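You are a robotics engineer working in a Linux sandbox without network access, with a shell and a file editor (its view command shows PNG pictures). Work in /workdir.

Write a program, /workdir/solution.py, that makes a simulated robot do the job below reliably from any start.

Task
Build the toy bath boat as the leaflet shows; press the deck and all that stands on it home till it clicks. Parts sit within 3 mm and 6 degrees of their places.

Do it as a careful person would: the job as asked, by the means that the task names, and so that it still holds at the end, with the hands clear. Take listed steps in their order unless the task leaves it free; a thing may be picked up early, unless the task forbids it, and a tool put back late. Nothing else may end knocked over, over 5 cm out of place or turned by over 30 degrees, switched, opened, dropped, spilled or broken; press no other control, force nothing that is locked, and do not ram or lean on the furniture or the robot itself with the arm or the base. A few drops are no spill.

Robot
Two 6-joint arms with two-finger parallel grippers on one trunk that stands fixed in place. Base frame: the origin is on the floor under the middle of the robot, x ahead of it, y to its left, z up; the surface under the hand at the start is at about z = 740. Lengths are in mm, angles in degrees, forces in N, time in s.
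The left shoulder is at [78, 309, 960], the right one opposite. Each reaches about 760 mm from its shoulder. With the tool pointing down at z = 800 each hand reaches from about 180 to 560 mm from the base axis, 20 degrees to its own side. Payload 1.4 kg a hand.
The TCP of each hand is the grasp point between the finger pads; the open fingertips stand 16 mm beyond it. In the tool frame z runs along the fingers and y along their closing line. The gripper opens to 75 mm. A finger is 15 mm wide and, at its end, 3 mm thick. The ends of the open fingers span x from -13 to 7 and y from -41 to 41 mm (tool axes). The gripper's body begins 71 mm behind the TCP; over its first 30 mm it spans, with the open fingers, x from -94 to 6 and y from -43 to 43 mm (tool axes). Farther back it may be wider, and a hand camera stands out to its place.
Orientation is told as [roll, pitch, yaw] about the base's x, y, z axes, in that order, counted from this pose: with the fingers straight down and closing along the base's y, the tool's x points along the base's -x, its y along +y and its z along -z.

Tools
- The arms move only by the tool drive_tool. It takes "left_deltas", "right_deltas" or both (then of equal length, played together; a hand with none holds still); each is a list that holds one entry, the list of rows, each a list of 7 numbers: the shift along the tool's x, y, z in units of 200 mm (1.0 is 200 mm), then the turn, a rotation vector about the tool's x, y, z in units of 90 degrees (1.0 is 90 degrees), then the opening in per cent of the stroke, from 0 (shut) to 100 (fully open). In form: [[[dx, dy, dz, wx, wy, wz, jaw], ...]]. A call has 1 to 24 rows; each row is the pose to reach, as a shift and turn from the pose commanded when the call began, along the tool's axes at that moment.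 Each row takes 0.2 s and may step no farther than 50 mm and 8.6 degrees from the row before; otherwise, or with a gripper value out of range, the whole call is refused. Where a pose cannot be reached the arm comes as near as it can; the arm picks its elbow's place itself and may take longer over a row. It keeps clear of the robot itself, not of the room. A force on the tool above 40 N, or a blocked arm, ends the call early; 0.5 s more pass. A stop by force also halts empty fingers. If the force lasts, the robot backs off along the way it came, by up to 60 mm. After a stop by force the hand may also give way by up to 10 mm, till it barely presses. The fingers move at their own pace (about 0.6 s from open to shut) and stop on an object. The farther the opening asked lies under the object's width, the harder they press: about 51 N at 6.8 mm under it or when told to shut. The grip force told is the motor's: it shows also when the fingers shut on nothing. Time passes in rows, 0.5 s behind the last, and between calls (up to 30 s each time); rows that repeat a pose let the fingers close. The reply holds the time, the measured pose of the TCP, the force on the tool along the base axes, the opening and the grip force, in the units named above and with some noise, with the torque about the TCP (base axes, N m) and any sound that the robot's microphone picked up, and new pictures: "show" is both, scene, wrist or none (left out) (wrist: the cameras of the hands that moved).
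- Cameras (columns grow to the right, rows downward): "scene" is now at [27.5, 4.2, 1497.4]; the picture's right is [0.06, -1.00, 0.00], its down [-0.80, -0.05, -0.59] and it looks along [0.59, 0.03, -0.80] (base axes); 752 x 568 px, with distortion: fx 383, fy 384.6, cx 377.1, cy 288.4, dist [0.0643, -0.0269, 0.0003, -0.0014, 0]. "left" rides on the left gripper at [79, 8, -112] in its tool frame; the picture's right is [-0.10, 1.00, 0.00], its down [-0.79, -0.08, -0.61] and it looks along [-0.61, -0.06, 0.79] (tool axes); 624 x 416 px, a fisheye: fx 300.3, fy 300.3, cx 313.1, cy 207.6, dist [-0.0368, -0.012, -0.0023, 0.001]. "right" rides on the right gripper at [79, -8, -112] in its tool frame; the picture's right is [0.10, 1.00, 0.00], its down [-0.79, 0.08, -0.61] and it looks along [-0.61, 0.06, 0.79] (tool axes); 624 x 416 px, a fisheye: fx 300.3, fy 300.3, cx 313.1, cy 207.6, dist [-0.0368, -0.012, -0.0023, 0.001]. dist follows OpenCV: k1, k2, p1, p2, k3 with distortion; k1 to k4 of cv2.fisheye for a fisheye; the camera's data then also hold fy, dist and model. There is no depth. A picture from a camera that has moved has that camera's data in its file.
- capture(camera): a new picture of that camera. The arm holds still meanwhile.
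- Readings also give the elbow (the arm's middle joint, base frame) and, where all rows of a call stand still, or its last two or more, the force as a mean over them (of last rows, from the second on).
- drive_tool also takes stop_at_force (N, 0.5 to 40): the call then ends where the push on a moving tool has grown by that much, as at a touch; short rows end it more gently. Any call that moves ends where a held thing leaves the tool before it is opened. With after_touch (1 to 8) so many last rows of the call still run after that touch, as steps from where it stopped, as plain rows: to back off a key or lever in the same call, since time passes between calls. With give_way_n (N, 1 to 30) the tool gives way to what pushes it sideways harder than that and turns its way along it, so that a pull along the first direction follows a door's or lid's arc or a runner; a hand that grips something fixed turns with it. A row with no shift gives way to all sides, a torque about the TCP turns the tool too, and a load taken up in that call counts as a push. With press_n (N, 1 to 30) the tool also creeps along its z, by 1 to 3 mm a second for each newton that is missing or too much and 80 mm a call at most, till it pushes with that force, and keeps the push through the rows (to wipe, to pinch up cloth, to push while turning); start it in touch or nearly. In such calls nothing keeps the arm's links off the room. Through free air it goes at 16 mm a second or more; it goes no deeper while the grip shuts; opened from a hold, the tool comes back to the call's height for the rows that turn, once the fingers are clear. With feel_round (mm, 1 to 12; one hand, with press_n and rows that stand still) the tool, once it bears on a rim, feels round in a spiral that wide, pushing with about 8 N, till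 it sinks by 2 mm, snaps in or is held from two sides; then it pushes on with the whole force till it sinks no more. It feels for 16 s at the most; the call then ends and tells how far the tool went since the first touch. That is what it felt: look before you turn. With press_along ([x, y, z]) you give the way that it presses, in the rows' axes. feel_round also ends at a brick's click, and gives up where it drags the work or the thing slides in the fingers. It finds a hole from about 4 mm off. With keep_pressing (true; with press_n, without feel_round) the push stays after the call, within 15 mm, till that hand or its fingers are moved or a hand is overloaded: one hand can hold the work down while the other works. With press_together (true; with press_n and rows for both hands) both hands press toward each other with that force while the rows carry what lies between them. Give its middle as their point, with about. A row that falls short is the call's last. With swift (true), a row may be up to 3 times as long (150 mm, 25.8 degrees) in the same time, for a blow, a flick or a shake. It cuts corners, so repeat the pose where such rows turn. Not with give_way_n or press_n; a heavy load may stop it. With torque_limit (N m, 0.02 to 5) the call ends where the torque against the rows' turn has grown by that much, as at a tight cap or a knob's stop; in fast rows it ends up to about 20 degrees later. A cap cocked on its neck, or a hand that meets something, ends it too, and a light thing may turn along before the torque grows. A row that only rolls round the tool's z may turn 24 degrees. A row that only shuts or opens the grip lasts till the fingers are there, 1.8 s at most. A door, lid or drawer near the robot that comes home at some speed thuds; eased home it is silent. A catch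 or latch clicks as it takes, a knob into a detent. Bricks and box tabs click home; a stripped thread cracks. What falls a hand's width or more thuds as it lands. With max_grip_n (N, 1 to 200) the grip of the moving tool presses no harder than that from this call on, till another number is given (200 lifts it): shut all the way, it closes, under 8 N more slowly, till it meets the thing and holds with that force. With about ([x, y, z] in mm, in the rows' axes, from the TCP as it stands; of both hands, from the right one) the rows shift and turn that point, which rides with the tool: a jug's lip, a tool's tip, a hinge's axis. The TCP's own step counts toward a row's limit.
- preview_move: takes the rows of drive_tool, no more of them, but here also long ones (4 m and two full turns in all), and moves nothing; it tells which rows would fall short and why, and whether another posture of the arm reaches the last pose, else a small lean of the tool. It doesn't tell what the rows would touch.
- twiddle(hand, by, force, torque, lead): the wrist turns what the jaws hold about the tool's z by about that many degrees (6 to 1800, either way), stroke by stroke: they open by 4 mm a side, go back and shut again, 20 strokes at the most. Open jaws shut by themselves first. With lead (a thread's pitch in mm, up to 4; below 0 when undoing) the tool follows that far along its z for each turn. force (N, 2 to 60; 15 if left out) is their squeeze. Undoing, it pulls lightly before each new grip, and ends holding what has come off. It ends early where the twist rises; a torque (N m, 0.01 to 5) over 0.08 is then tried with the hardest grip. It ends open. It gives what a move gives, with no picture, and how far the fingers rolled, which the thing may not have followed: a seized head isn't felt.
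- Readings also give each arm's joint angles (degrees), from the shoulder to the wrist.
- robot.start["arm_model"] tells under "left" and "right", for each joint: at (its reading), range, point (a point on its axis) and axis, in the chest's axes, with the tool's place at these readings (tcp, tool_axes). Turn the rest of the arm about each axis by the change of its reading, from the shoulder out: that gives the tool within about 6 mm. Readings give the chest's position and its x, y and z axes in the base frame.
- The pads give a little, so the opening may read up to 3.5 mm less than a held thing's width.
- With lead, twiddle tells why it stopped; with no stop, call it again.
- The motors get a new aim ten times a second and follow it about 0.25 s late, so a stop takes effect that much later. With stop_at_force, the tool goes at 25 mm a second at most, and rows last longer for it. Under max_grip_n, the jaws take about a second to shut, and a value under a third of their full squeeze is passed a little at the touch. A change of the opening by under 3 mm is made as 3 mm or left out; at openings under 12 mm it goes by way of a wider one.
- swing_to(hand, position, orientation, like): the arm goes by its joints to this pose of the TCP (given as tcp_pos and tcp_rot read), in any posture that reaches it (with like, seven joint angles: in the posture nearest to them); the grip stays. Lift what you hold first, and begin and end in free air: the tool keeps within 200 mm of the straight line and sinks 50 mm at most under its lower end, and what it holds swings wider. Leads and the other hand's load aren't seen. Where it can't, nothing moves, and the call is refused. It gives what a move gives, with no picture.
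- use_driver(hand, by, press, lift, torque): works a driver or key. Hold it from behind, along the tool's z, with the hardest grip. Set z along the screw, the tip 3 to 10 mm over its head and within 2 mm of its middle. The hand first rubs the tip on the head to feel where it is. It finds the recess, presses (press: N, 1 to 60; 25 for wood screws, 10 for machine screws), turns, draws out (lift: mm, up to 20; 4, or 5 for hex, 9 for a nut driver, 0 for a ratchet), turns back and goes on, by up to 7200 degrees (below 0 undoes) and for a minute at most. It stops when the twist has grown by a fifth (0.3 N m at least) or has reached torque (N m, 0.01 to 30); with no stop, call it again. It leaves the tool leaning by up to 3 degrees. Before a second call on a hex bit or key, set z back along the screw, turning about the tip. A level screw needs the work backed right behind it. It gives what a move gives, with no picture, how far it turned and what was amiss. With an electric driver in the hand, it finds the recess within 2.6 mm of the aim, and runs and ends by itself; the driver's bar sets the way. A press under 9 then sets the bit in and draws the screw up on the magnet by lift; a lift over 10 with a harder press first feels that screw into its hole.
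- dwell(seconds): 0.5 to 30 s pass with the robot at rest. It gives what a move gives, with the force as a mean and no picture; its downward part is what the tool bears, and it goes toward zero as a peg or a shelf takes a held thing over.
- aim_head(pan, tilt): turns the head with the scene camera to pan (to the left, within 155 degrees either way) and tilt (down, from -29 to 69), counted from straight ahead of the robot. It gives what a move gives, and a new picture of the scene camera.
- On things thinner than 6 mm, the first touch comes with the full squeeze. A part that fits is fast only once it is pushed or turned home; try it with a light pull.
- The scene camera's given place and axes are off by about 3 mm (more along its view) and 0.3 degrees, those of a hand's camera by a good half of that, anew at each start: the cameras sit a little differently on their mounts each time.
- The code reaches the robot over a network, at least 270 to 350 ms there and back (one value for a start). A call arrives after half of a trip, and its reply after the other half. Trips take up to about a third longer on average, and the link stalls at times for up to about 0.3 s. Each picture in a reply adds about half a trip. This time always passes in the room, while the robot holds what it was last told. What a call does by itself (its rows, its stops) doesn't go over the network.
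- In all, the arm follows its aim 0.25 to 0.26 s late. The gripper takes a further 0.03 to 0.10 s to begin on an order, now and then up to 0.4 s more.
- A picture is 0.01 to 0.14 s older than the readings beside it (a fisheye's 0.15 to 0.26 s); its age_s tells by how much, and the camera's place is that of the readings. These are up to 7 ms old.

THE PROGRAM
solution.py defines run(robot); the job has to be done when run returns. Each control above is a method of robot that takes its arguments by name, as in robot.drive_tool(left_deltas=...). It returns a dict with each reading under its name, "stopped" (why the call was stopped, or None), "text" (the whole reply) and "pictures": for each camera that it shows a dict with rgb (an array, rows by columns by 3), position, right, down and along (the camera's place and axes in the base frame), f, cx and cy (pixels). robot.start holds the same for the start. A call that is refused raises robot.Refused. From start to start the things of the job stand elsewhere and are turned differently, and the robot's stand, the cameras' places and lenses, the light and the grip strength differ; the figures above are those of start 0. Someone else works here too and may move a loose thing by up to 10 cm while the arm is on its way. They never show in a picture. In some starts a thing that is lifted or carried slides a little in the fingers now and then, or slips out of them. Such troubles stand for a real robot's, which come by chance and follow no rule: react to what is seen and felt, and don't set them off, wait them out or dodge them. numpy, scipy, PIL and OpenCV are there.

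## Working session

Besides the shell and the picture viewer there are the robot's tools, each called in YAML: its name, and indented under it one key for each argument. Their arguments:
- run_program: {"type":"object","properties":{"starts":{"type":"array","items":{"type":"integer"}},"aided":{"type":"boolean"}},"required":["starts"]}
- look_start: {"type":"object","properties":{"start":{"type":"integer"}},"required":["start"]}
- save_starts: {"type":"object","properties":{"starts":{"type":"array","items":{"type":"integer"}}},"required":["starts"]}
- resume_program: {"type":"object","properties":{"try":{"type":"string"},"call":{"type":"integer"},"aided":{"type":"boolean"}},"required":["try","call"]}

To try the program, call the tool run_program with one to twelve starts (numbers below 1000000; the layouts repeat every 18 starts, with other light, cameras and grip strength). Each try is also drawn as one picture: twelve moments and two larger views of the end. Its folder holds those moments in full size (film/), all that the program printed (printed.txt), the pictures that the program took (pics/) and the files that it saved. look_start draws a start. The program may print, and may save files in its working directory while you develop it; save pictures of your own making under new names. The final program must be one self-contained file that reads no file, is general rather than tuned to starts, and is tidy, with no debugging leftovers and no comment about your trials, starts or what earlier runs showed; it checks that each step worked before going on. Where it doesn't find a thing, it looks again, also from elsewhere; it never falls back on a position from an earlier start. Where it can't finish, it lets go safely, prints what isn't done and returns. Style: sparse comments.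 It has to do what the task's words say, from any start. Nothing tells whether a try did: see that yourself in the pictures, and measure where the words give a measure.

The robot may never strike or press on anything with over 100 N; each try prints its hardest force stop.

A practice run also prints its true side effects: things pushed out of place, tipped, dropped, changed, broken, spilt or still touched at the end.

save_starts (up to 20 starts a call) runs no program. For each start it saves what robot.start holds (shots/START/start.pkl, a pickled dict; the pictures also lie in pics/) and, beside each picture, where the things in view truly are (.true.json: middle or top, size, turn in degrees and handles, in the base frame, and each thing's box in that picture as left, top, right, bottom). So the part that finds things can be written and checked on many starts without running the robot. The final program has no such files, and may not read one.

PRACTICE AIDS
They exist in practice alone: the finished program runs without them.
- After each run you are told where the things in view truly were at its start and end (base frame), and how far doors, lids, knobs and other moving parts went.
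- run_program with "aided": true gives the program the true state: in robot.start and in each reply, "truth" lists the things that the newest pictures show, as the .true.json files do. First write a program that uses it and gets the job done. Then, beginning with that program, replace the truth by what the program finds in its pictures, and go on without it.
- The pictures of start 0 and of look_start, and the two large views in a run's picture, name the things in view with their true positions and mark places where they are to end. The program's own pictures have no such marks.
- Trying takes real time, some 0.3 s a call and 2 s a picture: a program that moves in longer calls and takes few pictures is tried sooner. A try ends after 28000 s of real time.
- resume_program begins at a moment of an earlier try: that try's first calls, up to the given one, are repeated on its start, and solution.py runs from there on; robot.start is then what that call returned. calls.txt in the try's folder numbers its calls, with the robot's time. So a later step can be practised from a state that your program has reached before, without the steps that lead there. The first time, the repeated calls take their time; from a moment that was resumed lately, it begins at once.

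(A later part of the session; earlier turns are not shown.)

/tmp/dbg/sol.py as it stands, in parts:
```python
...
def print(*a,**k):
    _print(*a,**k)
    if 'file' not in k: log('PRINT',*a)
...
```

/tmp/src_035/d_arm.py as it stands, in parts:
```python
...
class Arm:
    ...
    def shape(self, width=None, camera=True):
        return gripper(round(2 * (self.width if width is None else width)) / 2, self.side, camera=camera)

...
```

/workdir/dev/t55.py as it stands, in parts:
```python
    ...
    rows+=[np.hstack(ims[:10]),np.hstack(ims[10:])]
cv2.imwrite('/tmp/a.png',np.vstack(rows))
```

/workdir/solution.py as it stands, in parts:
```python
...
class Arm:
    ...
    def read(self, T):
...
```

run_program:
  starts: [300,301,302,303,304,305,306,307,308,309,310,311]
  aided: false

```text
start 300: the program ran to its end; ended at 2081 s after 1326 calls; force stops 0; side effects: none; picture: runs/044_start300/film.png
truly, at the start (base frame, mm): red boat hull middle [406.0, 270.0, 760.0], turned 40.0 degrees; steel ballast block middle [478.0, 575.0, 749.0], turned -33.0 degrees; green paddle axle middle [632.0, 677.0, 765.0], turned 149.0 degrees; orange life ring middle [613.0, 423.0, 744.0], turned 101.0 degrees; orange life ring middle [623.0, 486.0, 744.0], turned 107.0 degrees; beige boat deck middle [603.0, 274.0, 757.0], turned 85.0 degrees; black bollard middle [415.0, 463.0, 748.0], turned 17.0 degrees; black bollard middle [487.0, 409.0, 748.0], turned 124.0 degrees; white cabin middle [708.0, 213.0, 758.0], turned -95.0 degrees; blue wheelhouse middle [535.0, -159.0, 753.0], turned 33.0 degrees; red roof middle [505.0, 19.0, 749.0], turned -14.0 degrees; green beacon middle [524.0, 85.0, 749.0], turned 100.0 degrees; white mast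 middle [678.0, 56.0, 795.0], turned -99.0 degrees; blue pennant middle [476.0, -157.0, 744.0], turned 117.0 degrees; yellow smokestack middle [564.0, 121.0, 749.0], turned -4.0 degrees; yellow smokestack middle [328.0, 106.0, 749.0], turned -144.0 degrees
truly, at the end (base frame, mm): red boat hull middle [329.0, -7.0, 760.0], turned 178.0 degrees; green paddle axle middle [343.0, -7.0, 769.0], turned -1.0 degrees; orange life ring middle [408.0, -9.0, 800.0], turned -89.0 degrees; beige boat deck middle [329.0, -7.0, 790.0], turned 178.0 degrees; black bollard middle [288.0, 11.0, 794.0], turned 85.0 degrees; black bollard middle [286.0, -21.0, 794.0], turned -158.0 degrees; white cabin middle [346.0, -7.0, 804.0], turned 178.0 degrees; blue wheelhouse middle [322.0, -6.0, 830.0], turned 178.0 degrees; red roof middle [322.0, -6.0, 850.0], turned -2.0 degrees; green beacon middle [322.0, -6.0, 860.0], turned -134.0 degrees; white mast middle [257.0, -4.0, 831.0], turned -49.0 degrees; blue pennant middle [271.0, -5.0, 877.0], turned 178.0 degrees; yellow smokestack middle [350.0, -7.0, 834.0], turned 17.0 degrees; yellow smokestack middle [374.0, -8.0, 834.0], turned -172.0 degrees
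Setback: the hull is not where it was
The boat is built.

start 301: the program ran to its end; ended at 1708 s after 1094 calls; force stops 0; side effects: none; picture: runs/044_start301/film.png
truly, at the start (base frame, mm): red boat hull middle [425.0, -68.0, 760.0], turned -90.0 degrees; steel ballast block middle [416.0, 95.0, 749.0], turned 146.0 degrees; green paddle axle middle [505.0, 184.0, 765.0], turned -85.0 degrees; orange life ring middle [392.0, 255.0, 744.0], turned 131.0 degrees; orange life ring middle [293.0, -77.0, 744.0], turned 90.0 degrees; beige boat deck middle [500.0, -53.0, 757.0], turned -90.0 degrees; black bollard middle [341.0, 402.0, 748.0], turned -159.0 degrees; black bollard middle [318.0, 58.0, 748.0], turned 10.0 degrees; white cabin middle [278.0, -171.0, 758.0], turned -98.0 degrees; blue wheelhouse middle [383.0, -210.0, 753.0], turned 12.0 degrees; red roof middle [590.0, -452.0, 749.0], turned -86.0 degrees; green beacon middle [215.0, -129.0, 749.0], turned 130.0 degrees; white mast middle [498.0, -296.0, 795.0], turned -77.0 degrees; blue pennant middle [616.0, -80.0, 744.0], turned -51.0 degrees; yellow smokestack middle [586.0, 67.0, 749.0], turned -49.0 degrees; yellow smokestack middle [399.0, -317.0, 749.0], turned -147.0 degrees
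truly, at the end (base frame, mm): red boat hull middle [328.0, -5.0, 760.0], turned 179.0 degrees; green paddle axle middle [343.0, -4.0, 769.0], turned 179.0 degrees; orange life ring middle [408.0, -6.0, 791.0], turned -90.0 degrees; orange life ring middle [408.0, -6.0, 800.0], turned -51.0 degrees; beige boat deck middle [328.0, -5.0, 790.0], turned 179.0 degrees; black bollard middle [287.0, 12.0, 794.0], turned -121.0 degrees; black bollard middle [287.0, -20.0, 794.0], turned 63.0 degrees; white cabin middle [346.0, -5.0, 804.0], turned 179.0 degrees; blue wheelhouse middle [322.0, -5.0, 830.0], turned 179.0 degrees; red roof middle [322.0, -5.0, 850.0], turned -1.0 degrees; green beacon middle [322.0, -5.0, 860.0], turned 78.0 degrees; white mast middle [257.0, -4.0, 831.0], turned 14.0 degrees; blue pennant middle [270.0, -4.0, 877.0], turned 179.0 degrees; yellow smokestack middle [374.0, -5.0, 834.0], turned 177.0 degrees; yellow smokestack middle [350.0, -5.0, 834.0], turned -55.0 degrees; peg board middle [504.0, -335.0, 750.0], turned -76.0 degrees
The boat is built.

start 302: the program ran to its end; ended at 2158 s after 1264 calls; force stops 0; side effects: none; picture: runs/044_start302/film.png
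truly, at the start (base frame, mm): red boat hull middle [360.0, 240.0, 760.0], turned -157.0 degrees; steel ballast block middle [630.0, 216.0, 749.0], turned 119.0 degrees; green paddle axle middle [601.0, 491.0, 765.0], turned 132.0 degrees; orange life ring middle [482.0, 450.0, 744.0], turned 22.0 degrees; orange life ring middle [404.0, 395.0, 744.0], turned 32.0 degrees; beige boat deck middle [529.0, 194.0, 757.0], turned 97.0 degrees; black bollard middle [586.0, 414.0, 748.0], turned -137.0 degrees; white cabin middle [356.0, -97.0, 758.0], turned 123.0 degrees; blue wheelhouse middle [501.0, -253.0, 753.0], turned -155.0 degrees; red roof middle [447.0, -165.0, 749.0], turned -62.0 degrees; green beacon middle [401.0, 22.0, 749.0], turned 136.0 degrees; white mast middle [528.0, -51.0, 795.0], turned -91.0 degrees; blue pennant middle [625.0, 31.0, 744.0], turned 134.0 degrees; yellow smokestack middle [657.0, -182.0, 749.0], turned -93.0 degrees; yellow smokestack middle [303.0, -174.0, 749.0], turned -173.0 degrees; peg board middle [527.0, -91.0, 750.0], turned -91.0 degrees
truly, at the end (base frame, mm): red boat hull middle [324.0, -4.0, 760.0], turned -177.0 degrees; green paddle axle middle [338.0, -4.0, 769.0], turned 2.0 degrees; orange life ring middle [402.0, 0.0, 800.0], turned -45.0 degrees; beige boat deck middle [324.0, -4.0, 790.0], turned -177.0 degrees; black bollard middle [283.0, -22.0, 794.0], turned -51.0 degrees; black bollard middle [281.0, 10.0, 794.0], turned -38.0 degrees; white cabin middle [341.0, -3.0, 804.0], turned -178.0 degrees; blue wheelhouse middle [317.0, -4.0, 830.0], turned -177.0 degrees; red roof middle [317.0, -4.0, 850.0], turned 2.0 degrees; green beacon middle [317.0, -4.0, 860.0], turned -101.0 degrees; white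 mast middle [252.0, -7.0, 831.0], turned 129.0 degrees; blue pennant middle [266.0, -6.0, 877.0], turned -177.0 degrees; yellow smokestack middle [345.0, -3.0, 834.0], turned -105.0 degrees; yellow smokestack middle [369.0, -2.0, 834.0], turned 128.0 degrees
Setback: the ballast is not where it seemed
Setback: the jaws missed the stack
The boat is built.

start 303: the program ran to its end; ended at 2291 s after 1369 calls; force stops 0; side effects: none; picture: runs/044_start303/film.png
truly, at the start (base frame, mm): red boat hull middle [469.0, 124.0, 760.0], turned 93.0 degrees; steel ballast block middle [716.0, 209.0, 749.0], turned 105.0 degrees; green paddle axle middle [680.0, 477.0, 765.0], turned 81.0 degrees; orange life ring middle [571.0, 238.0, 744.0], turned 25.0 degrees; orange life ring middle [284.0, 322.0, 744.0], turned -19.0 degrees; beige boat deck middle [612.0, 17.0, 757.0], turned 98.0 degrees; black bollard middle [547.0, 368.0, 748.0], turned 135.0 degrees; black bollard middle [542.0, 287.0, 748.0], turned -159.0 degrees; white cabin middle [526.0, -333.0, 758.0], turned -129.0 degrees; blue wheelhouse middle [697.0, -19.0, 753.0], turned 40.0 degrees; red roof middle [767.0, -115.0, 749.0], turned 68.0 degrees; green beacon middle [404.0, -25.0, 749.0], turned 35.0 degrees; white mast middle [593.0, -160.0, 795.0], turned -93.0 degrees; blue pennant middle [332.0, -236.0, 744.0], turned -65.0 degrees; yellow smokestack middle [671.0, -256.0, 749.0], turned -78.0 degrees; yellow smokestack middle [347.0, 31.0, 749.0], turned -167.0 degrees
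truly, at the end (base frame, mm): red boat hull middle [330.0, -4.0, 760.0], turned 178.0 degrees; green paddle axle middle [344.0, -6.0, 769.0], turned -1.0 degrees; orange life ring middle [409.0, -7.0, 800.0], turned -30.0 degrees; beige boat deck middle [330.0, -4.0, 790.0], turned 178.0 degrees; black bollard middle [289.0, 13.0, 794.0], turned -129.0 degrees; black bollard middle [288.0, -19.0, 794.0], turned -60.0 degrees; white cabin middle [347.0, -4.0, 804.0], turned 178.0 degrees; blue wheelhouse middle [323.0, -4.0, 830.0], turned 178.0 degrees; red roof middle [323.0, -4.0, 850.0], turned 178.0 degrees; green beacon middle [323.0, -4.0, 860.0], turned 119.0 degrees; white mast middle [258.0, -2.0, 831.0], turned -77.0 degrees; blue pennant middle [272.0, -2.0, 877.0], turned 178.0 degrees; yellow smokestack middle [351.0, -4.0, 834.0], turned 160.0 degrees; yellow smokestack middle [375.0, -5.0, 834.0], turned -162.0 degrees
The boat is built.

start 304: the program ran to its end; ended at 1943 s after 1179 calls; force stops 0; side effects: none; picture: runs/044_start304/film.png
truly, at the start (base frame, mm): red boat hull middle [325.0, -160.0, 760.0], turned -173.0 degrees; steel ballast block middle [575.0, 248.0, 749.0], turned 6.0 degrees; green paddle axle middle [404.0, 377.0, 765.0], turned 19.0 degrees; orange life ring middle [290.0, 177.0, 744.0], turned -161.0 degrees; orange life ring middle [405.0, 257.0, 744.0], turned 144.0 degrees; beige boat deck middle [483.0, 34.0, 757.0], turned -157.0 degrees; black bollard middle [303.0, 282.0, 748.0], turned 63.0 degrees; black bollard middle [346.0, 186.0, 748.0], turned 95.0 degrees; white cabin middle [303.0, 42.0, 758.0], turned -108.0 degrees; blue wheelhouse middle [631.0, -240.0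, 753.0], turned -80.0 degrees; red roof middle [608.0, -103.0, 749.0], turned -98.0 degrees; green beacon middle [500.0, -91.0, 749.0], turned 76.0 degrees; white mast middle [550.0, -190.0, 795.0], turned -90.0 degrees; blue pennant middle [440.0, -296.0, 744.0], turned 56.0 degrees; yellow smokestack middle [211.0, -264.0, 749.0], turned -40.0 degrees; yellow smokestack middle [297.0, -69.0, 749.0], turned -136.0 degrees
truly, at the end (base frame, mm): red boat hull middle [324.0, -3.0, 760.0], turned 179.0 degrees; green paddle axle middle [338.0, -3.0, 769.0], turned 179.0 degrees; orange life ring middle [403.0, -4.0, 791.0], turned -90.0 degrees; orange life ring middle [403.0, -4.0, 800.0], turned -73.0 degrees; beige boat deck middle [324.0, -3.0, 790.0], turned 179.0 degrees; black bollard middle [283.0, 14.0, 794.0], turned 73.0 degrees; black bollard middle [282.0, -18.0, 794.0], turned 175.0 degrees; white cabin middle [341.0, -3.0, 804.0], turned 179.0 degrees; blue wheelhouse middle [317.0, -3.0, 830.0], turned 179.0 degrees; red roof middle [317.0, -3.0, 850.0], turned 179.0 degrees; green beacon middle [317.0, -3.0, 860.0], turned -50.0 degrees; white mast middle [252.0, -1.0, 831.0], turned 160.0 degrees; blue pennant middle [266.0, -1.0, 877.0], turned 180.0 degrees; yellow smokestack middle [345.0, -3.0, 834.0], turned -176.0 degrees; yellow smokestack middle [369.0, -4.0, 834.0], turned -151.0 degrees
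Setback: something is in the right hand's way
The boat is built.

start 305: the program ran to its end; ended at 1861 s after 1211 calls; force stops 0; side effects: none; picture: runs/044_start305/film.png
truly, at the start (base frame, mm): red boat hull middle [392.0, 263.0, 760.0], turned 36.0 degrees; steel ballast block middle [234.0, 662.0, 749.0], turned 60.0 degrees; green paddle axle middle [269.0, 506.0, 765.0], turned 161.0 degrees; orange life ring middle [641.0, 387.0, 744.0], turned 15.0 degrees; orange life ring middle [351.0, 612.0, 744.0], turned 144.0 degrees; beige boat deck middle [542.0, 290.0, 757.0], turned -93.0 degrees; black bollard middle [632.0, 432.0, 748.0], turned -166.0 degrees; black bollard middle [496.0, 544.0, 748.0], turned 27.0 degrees; white cabin middle [270.0, -125.0, 758.0], turned 164.0 degrees; blue wheelhouse middle [436.0, 15.0, 753.0], turned 66.0 degrees; red roof middle [371.0, 132.0, 749.0], turned -52.0 degrees; green beacon middle [681.0, -76.0, 749.0], turned -95.0 degrees; white mast middle [623.0, 90.0, 795.0], turned -112.0 degrees; blue pennant middle [607.0, 272.0, 744.0], turned 91.0 degrees; yellow smokestack middle [489.0, -107.0, 749.0], turned -85.0 degrees; yellow smokestack middle [252.0, 8.0, 749.0], turned -178.0 degrees
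truly, at the end (base frame, mm): red boat hull middle [326.0, -7.0, 760.0], turned 176.0 degrees; green paddle axle middle [341.0, -8.0, 769.0], turned -4.0 degrees; orange life ring middle [405.0, -13.0, 800.0], turned -135.0 degrees; beige boat deck middle [326.0, -7.0, 790.0], turned 176.0 degrees; black bollard middle [284.0, -20.0, 794.0], turned -41.0 degrees; black bollard middle [286.0, 11.0, 794.0], turned -110.0 degrees; white cabin middle [344.0, -9.0, 804.0], turned 176.0 degrees; blue wheelhouse middle [320.0, -7.0, 830.0], turned 176.0 degrees; red roof middle [320.0, -7.0, 850.0], turned -4.0 degrees; green beacon middle [320.0, -7.0, 860.0], turned 33.0 degrees; white mast middle [255.0, -2.0, 831.0], turned -79.0 degrees; blue pennant middle [269.0, -3.0, 877.0], turned 176.0 degrees; yellow smokestack middle [372.0, -11.0, 834.0], turned -104.0 degrees; yellow smokestack middle [348.0, -9.0, 834.0], turned 171.0 degrees
The boat is built.

start 306: the program ran to its end; ended at 1918 s after 1135 calls; force stops 0; side effects: none; picture: runs/044_start306/film.png
truly, at the start (base frame, mm): red boat hull middle [695.0, -118.0, 760.0], turned -90.0 degrees; steel ballast block middle [665.0, 218.0, 749.0], turned 8.0 degrees; green paddle axle middle [433.0, 284.0, 765.0], turned -171.0 degrees; orange life ring middle [523.0, 191.0, 744.0], turned 127.0 degrees; orange life ring middle [510.0, 319.0, 744.0], turned 38.0 degrees; beige boat deck middle [407.0, 94.0, 757.0], turned -5.0 degrees; black bollard middle [393.0, 183.0, 748.0], turned 130.0 degrees; black bollard middle [462.0, 194.0, 748.0], turned 57.0 degrees; white cabin middle [578.0, -5.0, 758.0], turned -112.0 degrees; blue wheelhouse middle [379.0, -94.0,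 753.0], turned 20.0 degrees; red roof middle [459.0, -115.0, 749.0], turned -25.0 degrees; green beacon middle [479.0, -236.0, 749.0], turned -42.0 degrees; white mast middle [587.0, -119.0, 795.0], turned -118.0 degrees; blue pennant middle [725.0, -271.0, 744.0], turned -158.0 degrees; yellow smokestack middle [369.0, -301.0, 749.0], turned 113.0 degrees; yellow smokestack middle [569.0, -411.0, 749.0], turned 60.0 degrees
truly, at the end (base frame, mm): red boat hull middle [330.0, 7.0, 760.0], turned 179.0 degrees; green paddle axle middle [345.0, 6.0, 769.0], turned 179.0 degrees; orange life ring middle [410.0, 5.0, 800.0], turned 179.0 degrees; beige boat deck middle [330.0, 7.0, 790.0], turned 179.0 degrees; black bollard middle [289.0, -9.0, 794.0], turned -119.0 degrees; black bollard middle [289.0, 23.0, 794.0], turned 168.0 degrees; white cabin middle [348.0, 6.0, 804.0], turned 179.0 degrees; blue wheelhouse middle [324.0, 7.0, 830.0], turned 179.0 degrees; red roof middle [324.0, 7.0, 850.0], turned -1.0 degrees; green beacon middle [324.0, 7.0, 860.0], turned 43.0 degrees; white mast middle [259.0, 7.0, 831.0], turned -1.0 degrees; blue pennant middle [273.0, 7.0, 877.0], turned 179.0 degrees; yellow smokestack middle [376.0, 6.0, 834.0], turned 1.0 degrees; yellow smokestack middle [352.0, 6.0, 834.0], turned -142.0 degrees
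Setback: something is in the way under the stack
The boat is built.

start 307: the program ran to its end; ended at 2044 s after 1235 calls; force stops 0; side effects: none; picture: runs/044_start307/film.png
truly, at the start (base frame, mm): red boat hull middle [486.0, -91.0, 760.0], turned 161.0 degrees; steel ballast block middle [687.0, 366.0, 749.0], turned 53.0 degrees; green paddle axle middle [660.0, 251.0, 765.0], turned 125.0 degrees; orange life ring middle [469.0, 201.0, 744.0], turned -143.0 degrees; orange life ring middle [629.0, -4.0, 744.0], turned 171.0 degrees; beige boat deck middle [716.0, 26.0, 757.0], turned 103.0 degrees; black bollard middle [461.0, 269.0, 748.0], turned 23.0 degrees; black bollard middle [570.0, 92.0, 748.0], turned -86.0 degrees; white cabin middle [699.0, -150.0, 758.0], turned 160.0 degrees; blue wheelhouse middle [416.0, -308.0, 753.0], turned -113.0 degrees; red roof middle [485.0, -331.0, 749.0], turned -110.0 degrees; green beacon middle [429.0, -391.0, 749.0], turned 4.0 degrees; white mast middle [634.0, -293.0, 795.0], turned -71.0 degrees; blue pennant middle [367.0, -397.0, 744.0], turned 69.0 degrees; yellow smokestack middle [547.0, 37.0, 749.0], turned -41.0 degrees; yellow smokestack middle [552.0, -356.0, 749.0], turned 71.0 degrees
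truly, at the end (base frame, mm): red boat hull middle [330.0, 1.0, 760.0], turned 180.0 degrees; green paddle axle middle [344.0, 1.0, 769.0], turned 0.0 degrees; orange life ring middle [409.0, 0.0, 791.0], turned 11.0 degrees; orange life ring middle [409.0, 0.0, 800.0], turned -105.0 degrees; beige boat deck middle [330.0, 1.0, 790.0], turned 180.0 degrees; black bollard middle [289.0, 17.0, 794.0], turned 125.0 degrees; black bollard middle [289.0, -15.0, 794.0], turned -61.0 degrees; white cabin middle [348.0, 1.0, 804.0], turned 180.0 degrees; blue wheelhouse middle [324.0, 1.0, 830.0], turned 180.0 degrees; red roof middle [324.0, 1.0, 850.0], turned 179.0 degrees; green beacon middle [324.0, 1.0, 860.0], turned 104.0 degrees; white mast middle [259.0, 2.0, 831.0], turned -14.0 degrees; blue pennant middle [272.0, 2.0, 877.0], turned 180.0 degrees; yellow smokestack middle [376.0, 1.0, 834.0], turned 151.0 degrees; yellow smokestack middle [352.0, 1.0, 834.0], turned 159.0 degrees
Setback: the right arm stopped: stopped in row 10 (right hand): the held thing left the tool; the commanded pose is now the measured one
The boat is built.

start 308: the program ran to its end; ended at 1814 s after 1116 calls; force stops 0; side effects: none; picture: runs/044_start308/film.png
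truly, at the start (base frame, mm): red boat hull middle [363.0, 205.0, 760.0], turned -178.0 degrees; steel ballast block middle [477.0, 332.0, 749.0], turned 56.0 degrees; green paddle axle middle [455.0, 533.0, 765.0], turned -8.0 degrees; orange life ring middle [651.0, 315.0, 744.0], turned -92.0 degrees; orange life ring middle [449.0, 625.0, 744.0], turned 142.0 degrees; beige boat deck middle [569.0, 248.0, 757.0], turned -91.0 degrees; black bollard middle [502.0, 393.0, 748.0], turned -59.0 degrees; black bollard middle [421.0, 310.0, 748.0], turned 154.0 degrees; white cabin middle [440.0, 107.0, 758.0], turned 12.0 degrees; blue wheelhouse middle [720.0, 255.0, 753.0], turned 35.0 degrees; red roof middle [643.0, 223.0, 749.0], turned -20.0 degrees; green beacon middle [358.0, -56.0, 749.0], turned -49.0 degrees; white mast middle [546.0, 5.0, 795.0], turned -103.0 degrees; blue pennant middle [631.0, -41.0, 744.0], turned -145.0 degrees; yellow smokestack middle [335.0, 124.0, 749.0], turned -103.0 degrees; yellow smokestack middle [447.0, -35.0, 749.0], turned 158.0 degrees
truly, at the end (base frame, mm): red boat hull middle [333.0, -5.0, 760.0], turned 178.0 degrees; green paddle axle middle [348.0, -5.0, 769.0], turned 178.0 degrees; orange life ring middle [413.0, -8.0, 800.0], turned 45.0 degrees; beige boat deck middle [333.0, -5.0, 790.0], turned 178.0 degrees; black bollard middle [292.0, 13.0, 794.0], turned 26.0 degrees; black bollard middle [291.0, -19.0, 794.0], turned -124.0 degrees; white cabin middle [351.0, -5.0, 804.0], turned 178.0 degrees; blue wheelhouse middle [327.0, -5.0, 830.0], turned 178.0 degrees; red roof middle [327.0, -5.0, 850.0], turned -2.0 degrees; green beacon middle [327.0, -5.0, 860.0], turned -120.0 degrees; white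 mast middle [262.0, -2.0, 831.0], turned -69.0 degrees; blue pennant middle [276.0, -3.0, 877.0], turned 178.0 degrees; yellow smokestack middle [379.0, -6.0, 834.0], turned -162.0 degrees; yellow smokestack middle [355.0, -5.0, 834.0], turned -177.0 degrees
Setback: the axle is not where it was
The boat is built.

start 309: the program ran to its end; ended at 2189 s after 1278 calls; force stops 0; side effects: none; picture: runs/044_start309/film.png
truly, at the start (base frame, mm): red boat hull middle [353.0, 207.0, 760.0], turned -160.0 degrees; steel ballast block middle [507.0, 556.0, 749.0], turned 69.0 degrees; green paddle axle middle [508.0, 414.0, 765.0], turned -129.0 degrees; orange life ring middle [680.0, 62.0, 744.0], turned 81.0 degrees; orange life ring middle [425.0, 493.0, 744.0], turned 93.0 degrees; beige boat deck middle [515.0, 73.0, 757.0], turned -96.0 degrees; black bollard middle [566.0, 228.0, 748.0], turned 45.0 degrees; black bollard middle [439.0, 308.0, 748.0], turned 149.0 degrees; white cabin middle [405.0, -8.0, 758.0], turned -80.0 degrees; blue wheelhouse middle [503.0, -111.0, 753.0], turned 85.0 degrees; red roof middle [624.0, 195.0, 749.0], turned 91.0 degrees; green beacon middle [581.0, -264.0, 749.0], turned -166.0 degrees; white mast middle [608.0, -76.0, 795.0], turned -81.0 degrees; blue pennant middle [470.0, -245.0, 744.0], turned -74.0 degrees; yellow smokestack middle [758.0, 71.0, 749.0], turned 42.0 degrees; yellow smokestack middle [425.0, -124.0, 749.0], turned 16.0 degrees
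truly, at the end (base frame, mm): red boat hull middle [329.0, 3.0, 760.0], turned -178.0 degrees; green paddle axle middle [344.0, 4.0, 769.0], turned -178.0 degrees; orange life ring middle [409.0, 6.0, 800.0], turned -153.0 degrees; beige boat deck middle [329.0, 3.0, 790.0], turned -178.0 degrees; black bollard middle [287.0, 17.0, 794.0], turned 160.0 degrees; black bollard middle [288.0, -15.0, 794.0], turned -115.0 degrees; white cabin middle [347.0, 3.0, 804.0], turned -178.0 degrees; blue wheelhouse middle [323.0, 3.0, 830.0], turned -178.0 degrees; red roof middle [323.0, 3.0, 850.0], turned 2.0 degrees; green beacon middle [323.0, 3.0, 860.0], turned 89.0 degrees; white mast middle [258.0, 0.0, 831.0], turned 4.0 degrees; blue pennant middle [272.0, 1.0, 877.0], turned -177.0 degrees; yellow smokestack middle [351.0, 4.0, 834.0], turned -72.0 degrees; yellow smokestack middle [375.0, 4.0, 834.0], turned 165.0 degrees
Setback: the left arm stopped: stopped in row 5 (left hand): the held thing left the tool; the commanded pose is now the measured one
Setback: the deck is not where it was
The boat is built.

start 310: the program ran to its end; ended at 1994 s after 1224 calls; force stops 0; side effects: none; picture: runs/044_start310/film.png
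truly, at the start (base frame, mm): red boat hull middle [549.0, 84.0, 760.0], turned -91.0 degrees; steel ballast block middle [415.0, 5.0, 749.0], turned 28.0 degrees; green paddle axle middle [426.0, 514.0, 765.0], turned -62.0 degrees; orange life ring middle [341.0, 194.0, 744.0], turned -147.0 degrees; orange life ring middle [372.0, 330.0, 744.0], turned -131.0 degrees; beige boat deck middle [722.0, 280.0, 757.0], turned -21.0 degrees; black bollard middle [454.0, 146.0, 748.0], turned -129.0 degrees; black bollard middle [673.0, 161.0, 748.0], turned -158.0 degrees; white cabin middle [307.0, -13.0, 758.0], turned 28.0 degrees; blue wheelhouse middle [688.0, 21.0, 753.0], turned 3.0 degrees; red roof middle [390.0, -135.0, 749.0], turned 121.0 degrees; green beacon middle [593.0, -222.0, 749.0], turned 105.0 degrees; white mast middle [577.0, -86.0, 795.0], turned -53.0 degrees; blue pennant middle [675.0, -179.0, 744.0], turned 25.0 degrees; yellow smokestack middle [568.0, -282.0, 749.0], turned -56.0 degrees; yellow smokestack middle [381.0, -308.0, 749.0], turned -165.0 degrees
truly, at the end (base frame, mm): red boat hull middle [325.0, 3.0, 760.0], turned -180.0 degrees; green paddle axle middle [340.0, 2.0, 769.0], turned -180.0 degrees; orange life ring middle [405.0, 4.0, 791.0], turned -19.0 degrees; orange life ring middle [405.0, 4.0, 800.0], turned -17.0 degrees; beige boat deck middle [325.0, 3.0, 790.0], turned -180.0 degrees; black bollard middle [284.0, -13.0, 794.0], turned -15.0 degrees; black bollard middle [284.0, 19.0, 794.0], turned -13.0 degrees; white cabin middle [343.0, 4.0, 804.0], turned -180.0 degrees; blue wheelhouse middle [319.0, 3.0, 830.0], turned -180.0 degrees; red roof middle [319.0, 3.0, 850.0], turned -179.0 degrees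; green beacon middle [319.0, 3.0, 860.0], turned -151.0 degrees; white mast middle [254.0, 3.0, 831.0], turned -60.0 degrees; blue pennant middle [267.0, 3.0, 877.0], turned -180.0 degrees; yellow smokestack middle [347.0, 4.0, 834.0], turned 174.0 degrees; yellow smokestack middle [371.0, 4.0, 834.0], turned 161.0 degrees
The boat is built.

start 311: the program ran to its end; ended at 1918 s after 1155 calls; force stops 0; side effects: none; picture: runs/044_start311/film.png
truly, at the start (base frame, mm): red boat hull middle [675.0, -60.0, 760.0], turned -48.0 degrees; steel ballast block middle [509.0, -48.0, 749.0], turned -10.0 degrees; green paddle axle middle [378.0, 288.0, 765.0], turned 15.0 degrees; orange life ring middle [525.0, 152.0, 744.0], turned -10.0 degrees; orange life ring middle [554.0, 225.0, 744.0], turned 102.0 degrees; beige boat deck middle [412.0, -9.0, 757.0], turned -93.0 degrees; black bollard middle [468.0, 159.0, 748.0], turned -146.0 degrees; black bollard middle [563.0, 67.0, 748.0], turned 133.0 degrees; white cabin middle [426.0, -235.0, 758.0], turned -151.0 degrees; blue wheelhouse middle [445.0, -397.0, 753.0], turned -69.0 degrees; red roof middle [496.0, -110.0, 749.0], turned -68.0 degrees; green beacon middle [534.0, -253.0, 749.0], turned 53.0 degrees; white mast middle [688.0, -269.0, 795.0], turned -101.0 degrees; blue pennant middle [528.0, -434.0, 744.0], turned -10.0 degrees; yellow smokestack middle [613.0, -195.0, 749.0], turned -40.0 degrees; yellow smokestack middle [523.0, -338.0, 749.0], turned 86.0 degrees
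truly, at the end (base frame, mm): red boat hull middle [323.0, 3.0, 760.0], turned 179.0 degrees; green paddle axle middle [338.0, 3.0, 769.0], turned 0.0 degrees; orange life ring middle [402.0, 3.0, 791.0], turned -46.0 degrees; orange life ring middle [402.0, 3.0, 800.0], turned 53.0 degrees; beige boat deck middle [323.0, 3.0, 790.0], turned 179.0 degrees; black bollard middle [281.0, -12.0, 794.0], turned -32.0 degrees; black bollard middle [281.0, 20.0, 794.0], turned -45.0 degrees; white cabin middle [340.0, 3.0, 804.0], turned 179.0 degrees; blue wheelhouse middle [316.0, 3.0, 830.0], turned 180.0 degrees; red roof middle [316.0, 3.0, 850.0], turned 0.0 degrees; green beacon middle [316.0, 3.0, 860.0], turned 150.0 degrees; white mast middle [251.0, 4.0, 831.0], turned -77.0 degrees; blue pennant middle [265.0, 4.0, 877.0], turned 180.0 degrees; yellow smokestack middle [368.0, 3.0, 834.0], turned 173.0 degrees; yellow smokestack middle [344.0, 3.0, 834.0], turned -175.0 degrees
Setback: the deck is not where it was
The boat is built.
```

```bash
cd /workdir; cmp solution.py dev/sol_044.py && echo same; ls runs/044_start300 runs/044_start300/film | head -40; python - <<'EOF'
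import numpy as np
# hull(x,y,yaw), then listed end places
D={
300:((329,-7,178),dict(axle=(343,-7,769),ring=(408,-9,800),deck=(329,-7,790),b1=(288,11,794),b2=(286,-21,794),cabin=(346,-7,804),wh=(322,-6,830),roof=(322,-6,850),beacon=(322,-6,860),mast=(257,-4,831),pen=(271,-5,877),s1=(350,-7,834),s2=(374,-8,834))),
301:((328,-5,179),dict(axle=(343,-4,769),ring=(408,-6,800),deck=(328,-5,790),b1=(287,12,794),b2=(287,-20,794),cabin=(346,-5,804),wh=(322,-5,830),roof=(322,-5,850),beacon=(322,-5,860),mast=(257,-4,831),pen=(270,-4,877),s1=(350,-5,834),s2=(374,-5,834))),
302:((324,-4,-177),dict(axle=(338,-4,769),ring=(402,0,800),deck=(324,-4,790),b1=(281,10,794),b2=(283,-22,794),cabin=(341,-3,804),wh=(317,-4,830),roof=(317,-4,850),beacon=(317,-4,860),mast=(252,-7,831),pen=(266,-6,877),s1=(345,-3,834),s2=(369,-2,834))),
303:((330,-4,178),dict(axle=(344,-6,769),ring=(409,-7,800),deck=(330,-4,790),b1=(289,13,794),b2=(288,-19,794),cabin=(347,-4,804),wh=(323,-4,830),roof=(323,-4,850),beacon=(323,-4,860),mast=(258,-2,831),pen=(272,-2,877),s1=(351,-4,834),s2=(375,-5,834))),
304:((324,-3,179),dict(axle=(338,-3,769),ring=(403,-4,800),deck=(324,-3,790),b1=(283,14,794),b2=(282,-18,794),cabin=(341,-3,804),wh=(317,-3,830),roof=(317,-3,850),beacon=(317,-3,860),mast=(252,-1,831),pen=(266,-1,877),s1=(345,-3,834),s2=(369,-4,834))),
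305:((326,-7,176),dict(axle=(341,-8,769),ring=(405,-13,800),deck=(326,-7,790),b1=(286,11,794),b2=(284,-20,794),cabin=(344,-9,804),wh=(320,-7,830),roof=(320,-7,850),beacon=(320,-7,860),mast=(255,-2,831),pen=(269,-3,877),s1=(348,-9,834),s2=(372,-11,834))),
306:((330,7,179),dict(axle=(345,6,769),ring=(410,5,800),deck=(330,7,790),b1=(289,23,794),b2=(289,-9,794),cabin=(348,6,804),wh=(324,7,830),roof=(324,7,850),beacon=(324,7,860),mast=(259,7,831),pen=(273,7,877),s1=(352,6,834),s2=(376,6,834))),
307:((330,1,180),dict(axle=(344,1,769),ring=(409,0,800),deck=(330,1,790),b1=(289,17,794),b2=(289,-15,794),cabin=(348,1,804),wh=(324,1,830),roof=(324,1,850),beacon=(324,1,860),mast=(259,2,831),pen=(272,2,877),s1=(352,1,834),s2=(376,1,834))),
308:((333,-5,178),dict(axle=(348,-5,769),ring=(413,-8,800),deck=(333,-5,790),b1=(292,13,794),b2=(291,-19,794),cabin=(351,-5,804),wh=(327,-5,830),roof=(327,-5,850),beacon=(327,-5,860),mast=(262,-2,831),pen=(276,-3,877),s1=(355,-5,834),s2=(379,-6,834))),
309:((329,3,-178),dict(axle=(344,4,769),ring=(409,6,800),deck=(329,3,790),b1=(287,17,794),b2=(288,-15,794),cabin=(347,3,804),wh=(323,3,830),roof=(323,3,850),beacon=(323,3,860),mast=(258,0,831),pen=(272,1,877),s1=(351,4,834),s2=(375,4,834))),
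310:((325,3,180),dict(axle=(340,2,769),ring=(405,4,800),deck=(325,3,790),b1=(284,19,794),b2=(284,-13,794),cabin=(343,4,804),wh=(319,3,830),roof=(319,3,850),beacon=(319,3,860),mast=(254,3,831),pen=(267,3,877),s1=(347,4,834),s2=(371,4,834))),
311:((323,3,179),dict(axle=(338,3,769),ring=(402,3,800),deck=(323,3,790),b1=(281,20,794),b2=(281,-12,794),cabin=(340,3,804),wh=(316,3,830),roof=(316,3,850),beacon=(316,3,860),mast=(251,4,831),pen=(265,4,877),s1=(344,3,834),s2=(368,3,834)))}
rel={}
for s,((x,y,a),P) in D.items():
    c,sn=np.cos(np.radians(a)),np.sin(np.radians(a))
    for k,p in P.items(): d=np.array(p)-(x,y,0); rel.setdefault(k,[]).append((c*d[0]+sn*d[1],-sn*d[0]+c*d[1],d[2]))
for k,v in rel.items():
    v=np.array(v); m=np.median(v,0); print(k,m.round(1),'max off',np.linalg.norm(v-m,axis=1).max().round(1))
EOF
```

```text
same
runs/044_start300:
calls.txt
film
film.png
pics
printed.txt
solution.py

runs/044_start300/film:
00_0s.png
01_71s.png
02_141s.png
03_257s.png
04_491s.png
05_638s.png
06_910s.png
07_1211s.png
08_1504s.png
09_1675s.png
10_1878s.png
11_2081s.png
axle [-1.50e+01 -1.00e-01  7.69e+02] max off 1.9
ring [-7.91e+01 -1.00e-01  8.00e+02] max off 1.3
deck [  0.   0. 790.] max off 0.0
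b1 [ 41.4 -16.1 794. ] max off 1.0
b2 [ 41.5  15.9 794. ] max off 1.1
cabin [-1.80e+01 -3.00e-01  8.04e+02] max off 1.0
wh [6.0e+00 1.0e-01 8.3e+02] max off 1.3
roof [6.0e+00 1.0e-01 8.5e+02] max off 1.3
beacon [6.0e+00 1.0e-01 8.6e+02] max off 1.3
mast [ 71.1  -0.  831. ] max off 1.3
pen [ 58.   0. 877.] max off 1.4
s1 [-2.20e+01 -4.00e-01  8.34e+02] max off 1.1
s2 [-4.60e+01 -3.00e-01  8.34e+02] max off 1.2
```

View /workdir/runs/044_start309/film.png

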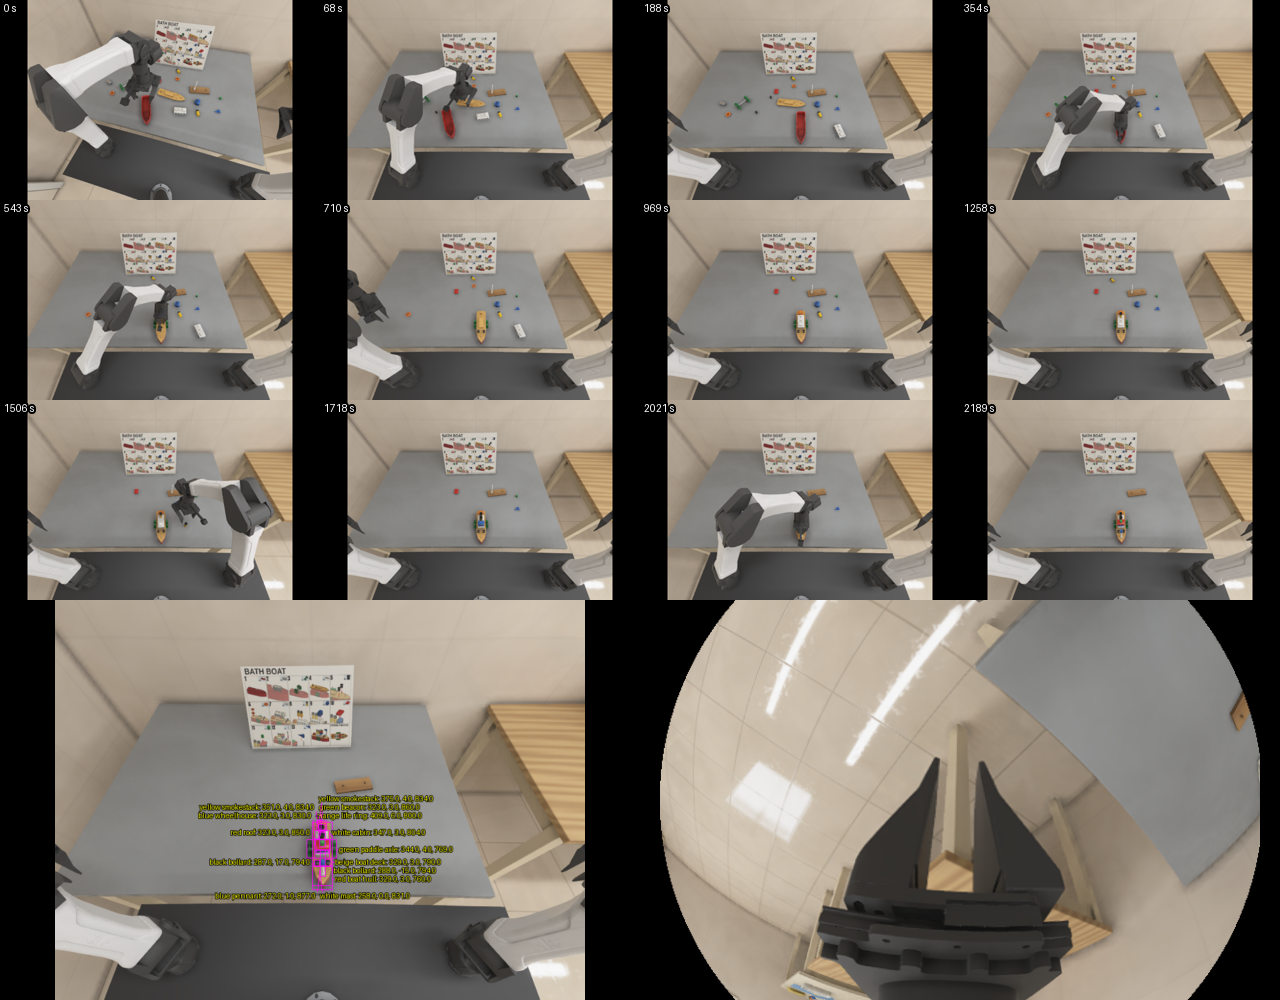

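```bash
cd /workdir; grep -nE "#|open\(|pickle|truth|print\(|import " solution.py | cut -c1-190; python - <<'EOF'
import ast,re
src=open('/workdir/solution.py').read(); t=ast.parse(src)
names=[n.name for n in ast.walk(t) if isinstance(n,(ast.FunctionDef,ast.ClassDef))]
for n in t.body:
    if isinstance(n,ast.Assign):
        names+=[x.id for tg in n.targets for x in ast.walk(tg) if isinstance(x,ast.Name)]
print('unused:',[n for n in set(names) if len(re.findall(r'\b'+re.escape(n)+r'\b',src))<2])
print('longest line',max(map(len,src.split('\n'))))
EOF
```

```text
2:import collections
3:import contextlib
4:import copy
5:import functools
6:import itertools
8:import cv2
9:import numpy as np
10:from scipy.spatial import ConvexHull
11:from scipy.spatial.transform import Rotation
19:# ---------------------------------------------------------------- geometry
162:# ---------------------------------------------------------------- shapes
284:# Colours as seen when the table is scaled to (1, 1, 1).
336:# Each part upright, its origin under its middle (the axle's on its axis), x toward the bow.
378:# ---------------------------------------------------------------- fitting shapes to pictures
596:        # The sides of steel mirror what is round them.
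599:        # White may be darker than the table on its sides, and anywhere under the hand.
686:# ---------------------------------------------------------------- the arms
698:# The readings make up for most of the shift that comes with a tilt of the wrist; mm for each degree.
837:# ---------------------------------------------------------------- the parts and their places
841:# Points on the pads that may meet a hold, with what they cost; with the pads' very corners, a finger may graze the table.
845:# A hold: its middle, the line the jaws close along (None round the part's z), its width and what it costs.
847:# A kind of part: how many turns about z look alike (0: all), its pad point for fitting, and its holds, that for fitting first.
871:# A step of the leaflet: the part, the step it stands on, its place there, the height at which it first meets that, whether it clicks.
891:# A grasp: the tool's pose in the part's axes, and the hold it uses.
992:# ---------------------------------------------------------------- finding parts
1209:# ---------------------------------------------------------------- moving and looking
1455:# ---------------------------------------------------------------- planning
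1457:# A move of one part: the arm, its grasp, how far the jaws open at either end, where the part goes and what that costs.
1461:# A part that is let go leaning this much still comes to stand.
1668:                # The stroke ends before a part that rolls gets to the fingertip.
1694:# ---------------------------------------------------------------- keeping track of the parts
1810:# ---------------------------------------------------------------- the job
1814:# How freely a fitted part lies in its place.
1818:# How far off its place a part is set in each try at fitting it.
1820:# The heights over their places at which the paddle wheels pass the hull's rim, and the deck passes between them.
1822:# By how many mm the arm seems lower than it is for each newton that it presses with.
2059:        # The deck hides the hull from the hand that carries it, except from the side.
2148:                print(f"{type(trouble).__name__}: {trouble}")
2161:    print("Not home: " + ", ".join(undone) if undone else "The boat is built.")
unused: ['run']
longest line 151
```

```bash
cd /workdir; cat dev/t56.py | head -20; python - <<'EOF'
import cv2,glob,numpy as np
ims=[]
for s in range(300,312):
    im=cv2.imread(sorted(glob.glob(f'runs/044_start{s}/film/11_*.png'))[0]); h,w=im.shape[:2]
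    hsv=cv2.cvtColor(im,cv2.COLOR_BGR2HSV); m=(hsv[...,0]>55)&(hsv[...,0]<85)&(hsv[...,1]>120)
    ys,xs=np.nonzero(m[h//2:]); cx,cy=int(np.median(xs)),int(np.median(ys))+h//2
    c=cv2.resize(im[cy-45:cy+60,cx-35:cx+35],None,fx=3,fy=3,interpolation=cv2.INTER_CUBIC); cv2.putText(c,str(s),(4,20),0,.6,(0,0,0),2); ims.append(c)
cv2.imwrite('/tmp/a.png',np.vstack([np.hstack(ims[:6]),np.hstack(ims[6:])]))
EOF
```

```text
import sys,glob,cv2,numpy as np
run=sys.argv[1]
fs=sorted(glob.glob(f'/workdir/runs/{run}*/pics/*.png'),key=lambda f:int(f.split('/')[-1].split('_')[0]))
print(' '.join(f.split('/')[-1][:-4].replace('_scene','S').replace('_left','l').replace('_right','r') for f in fs))
```

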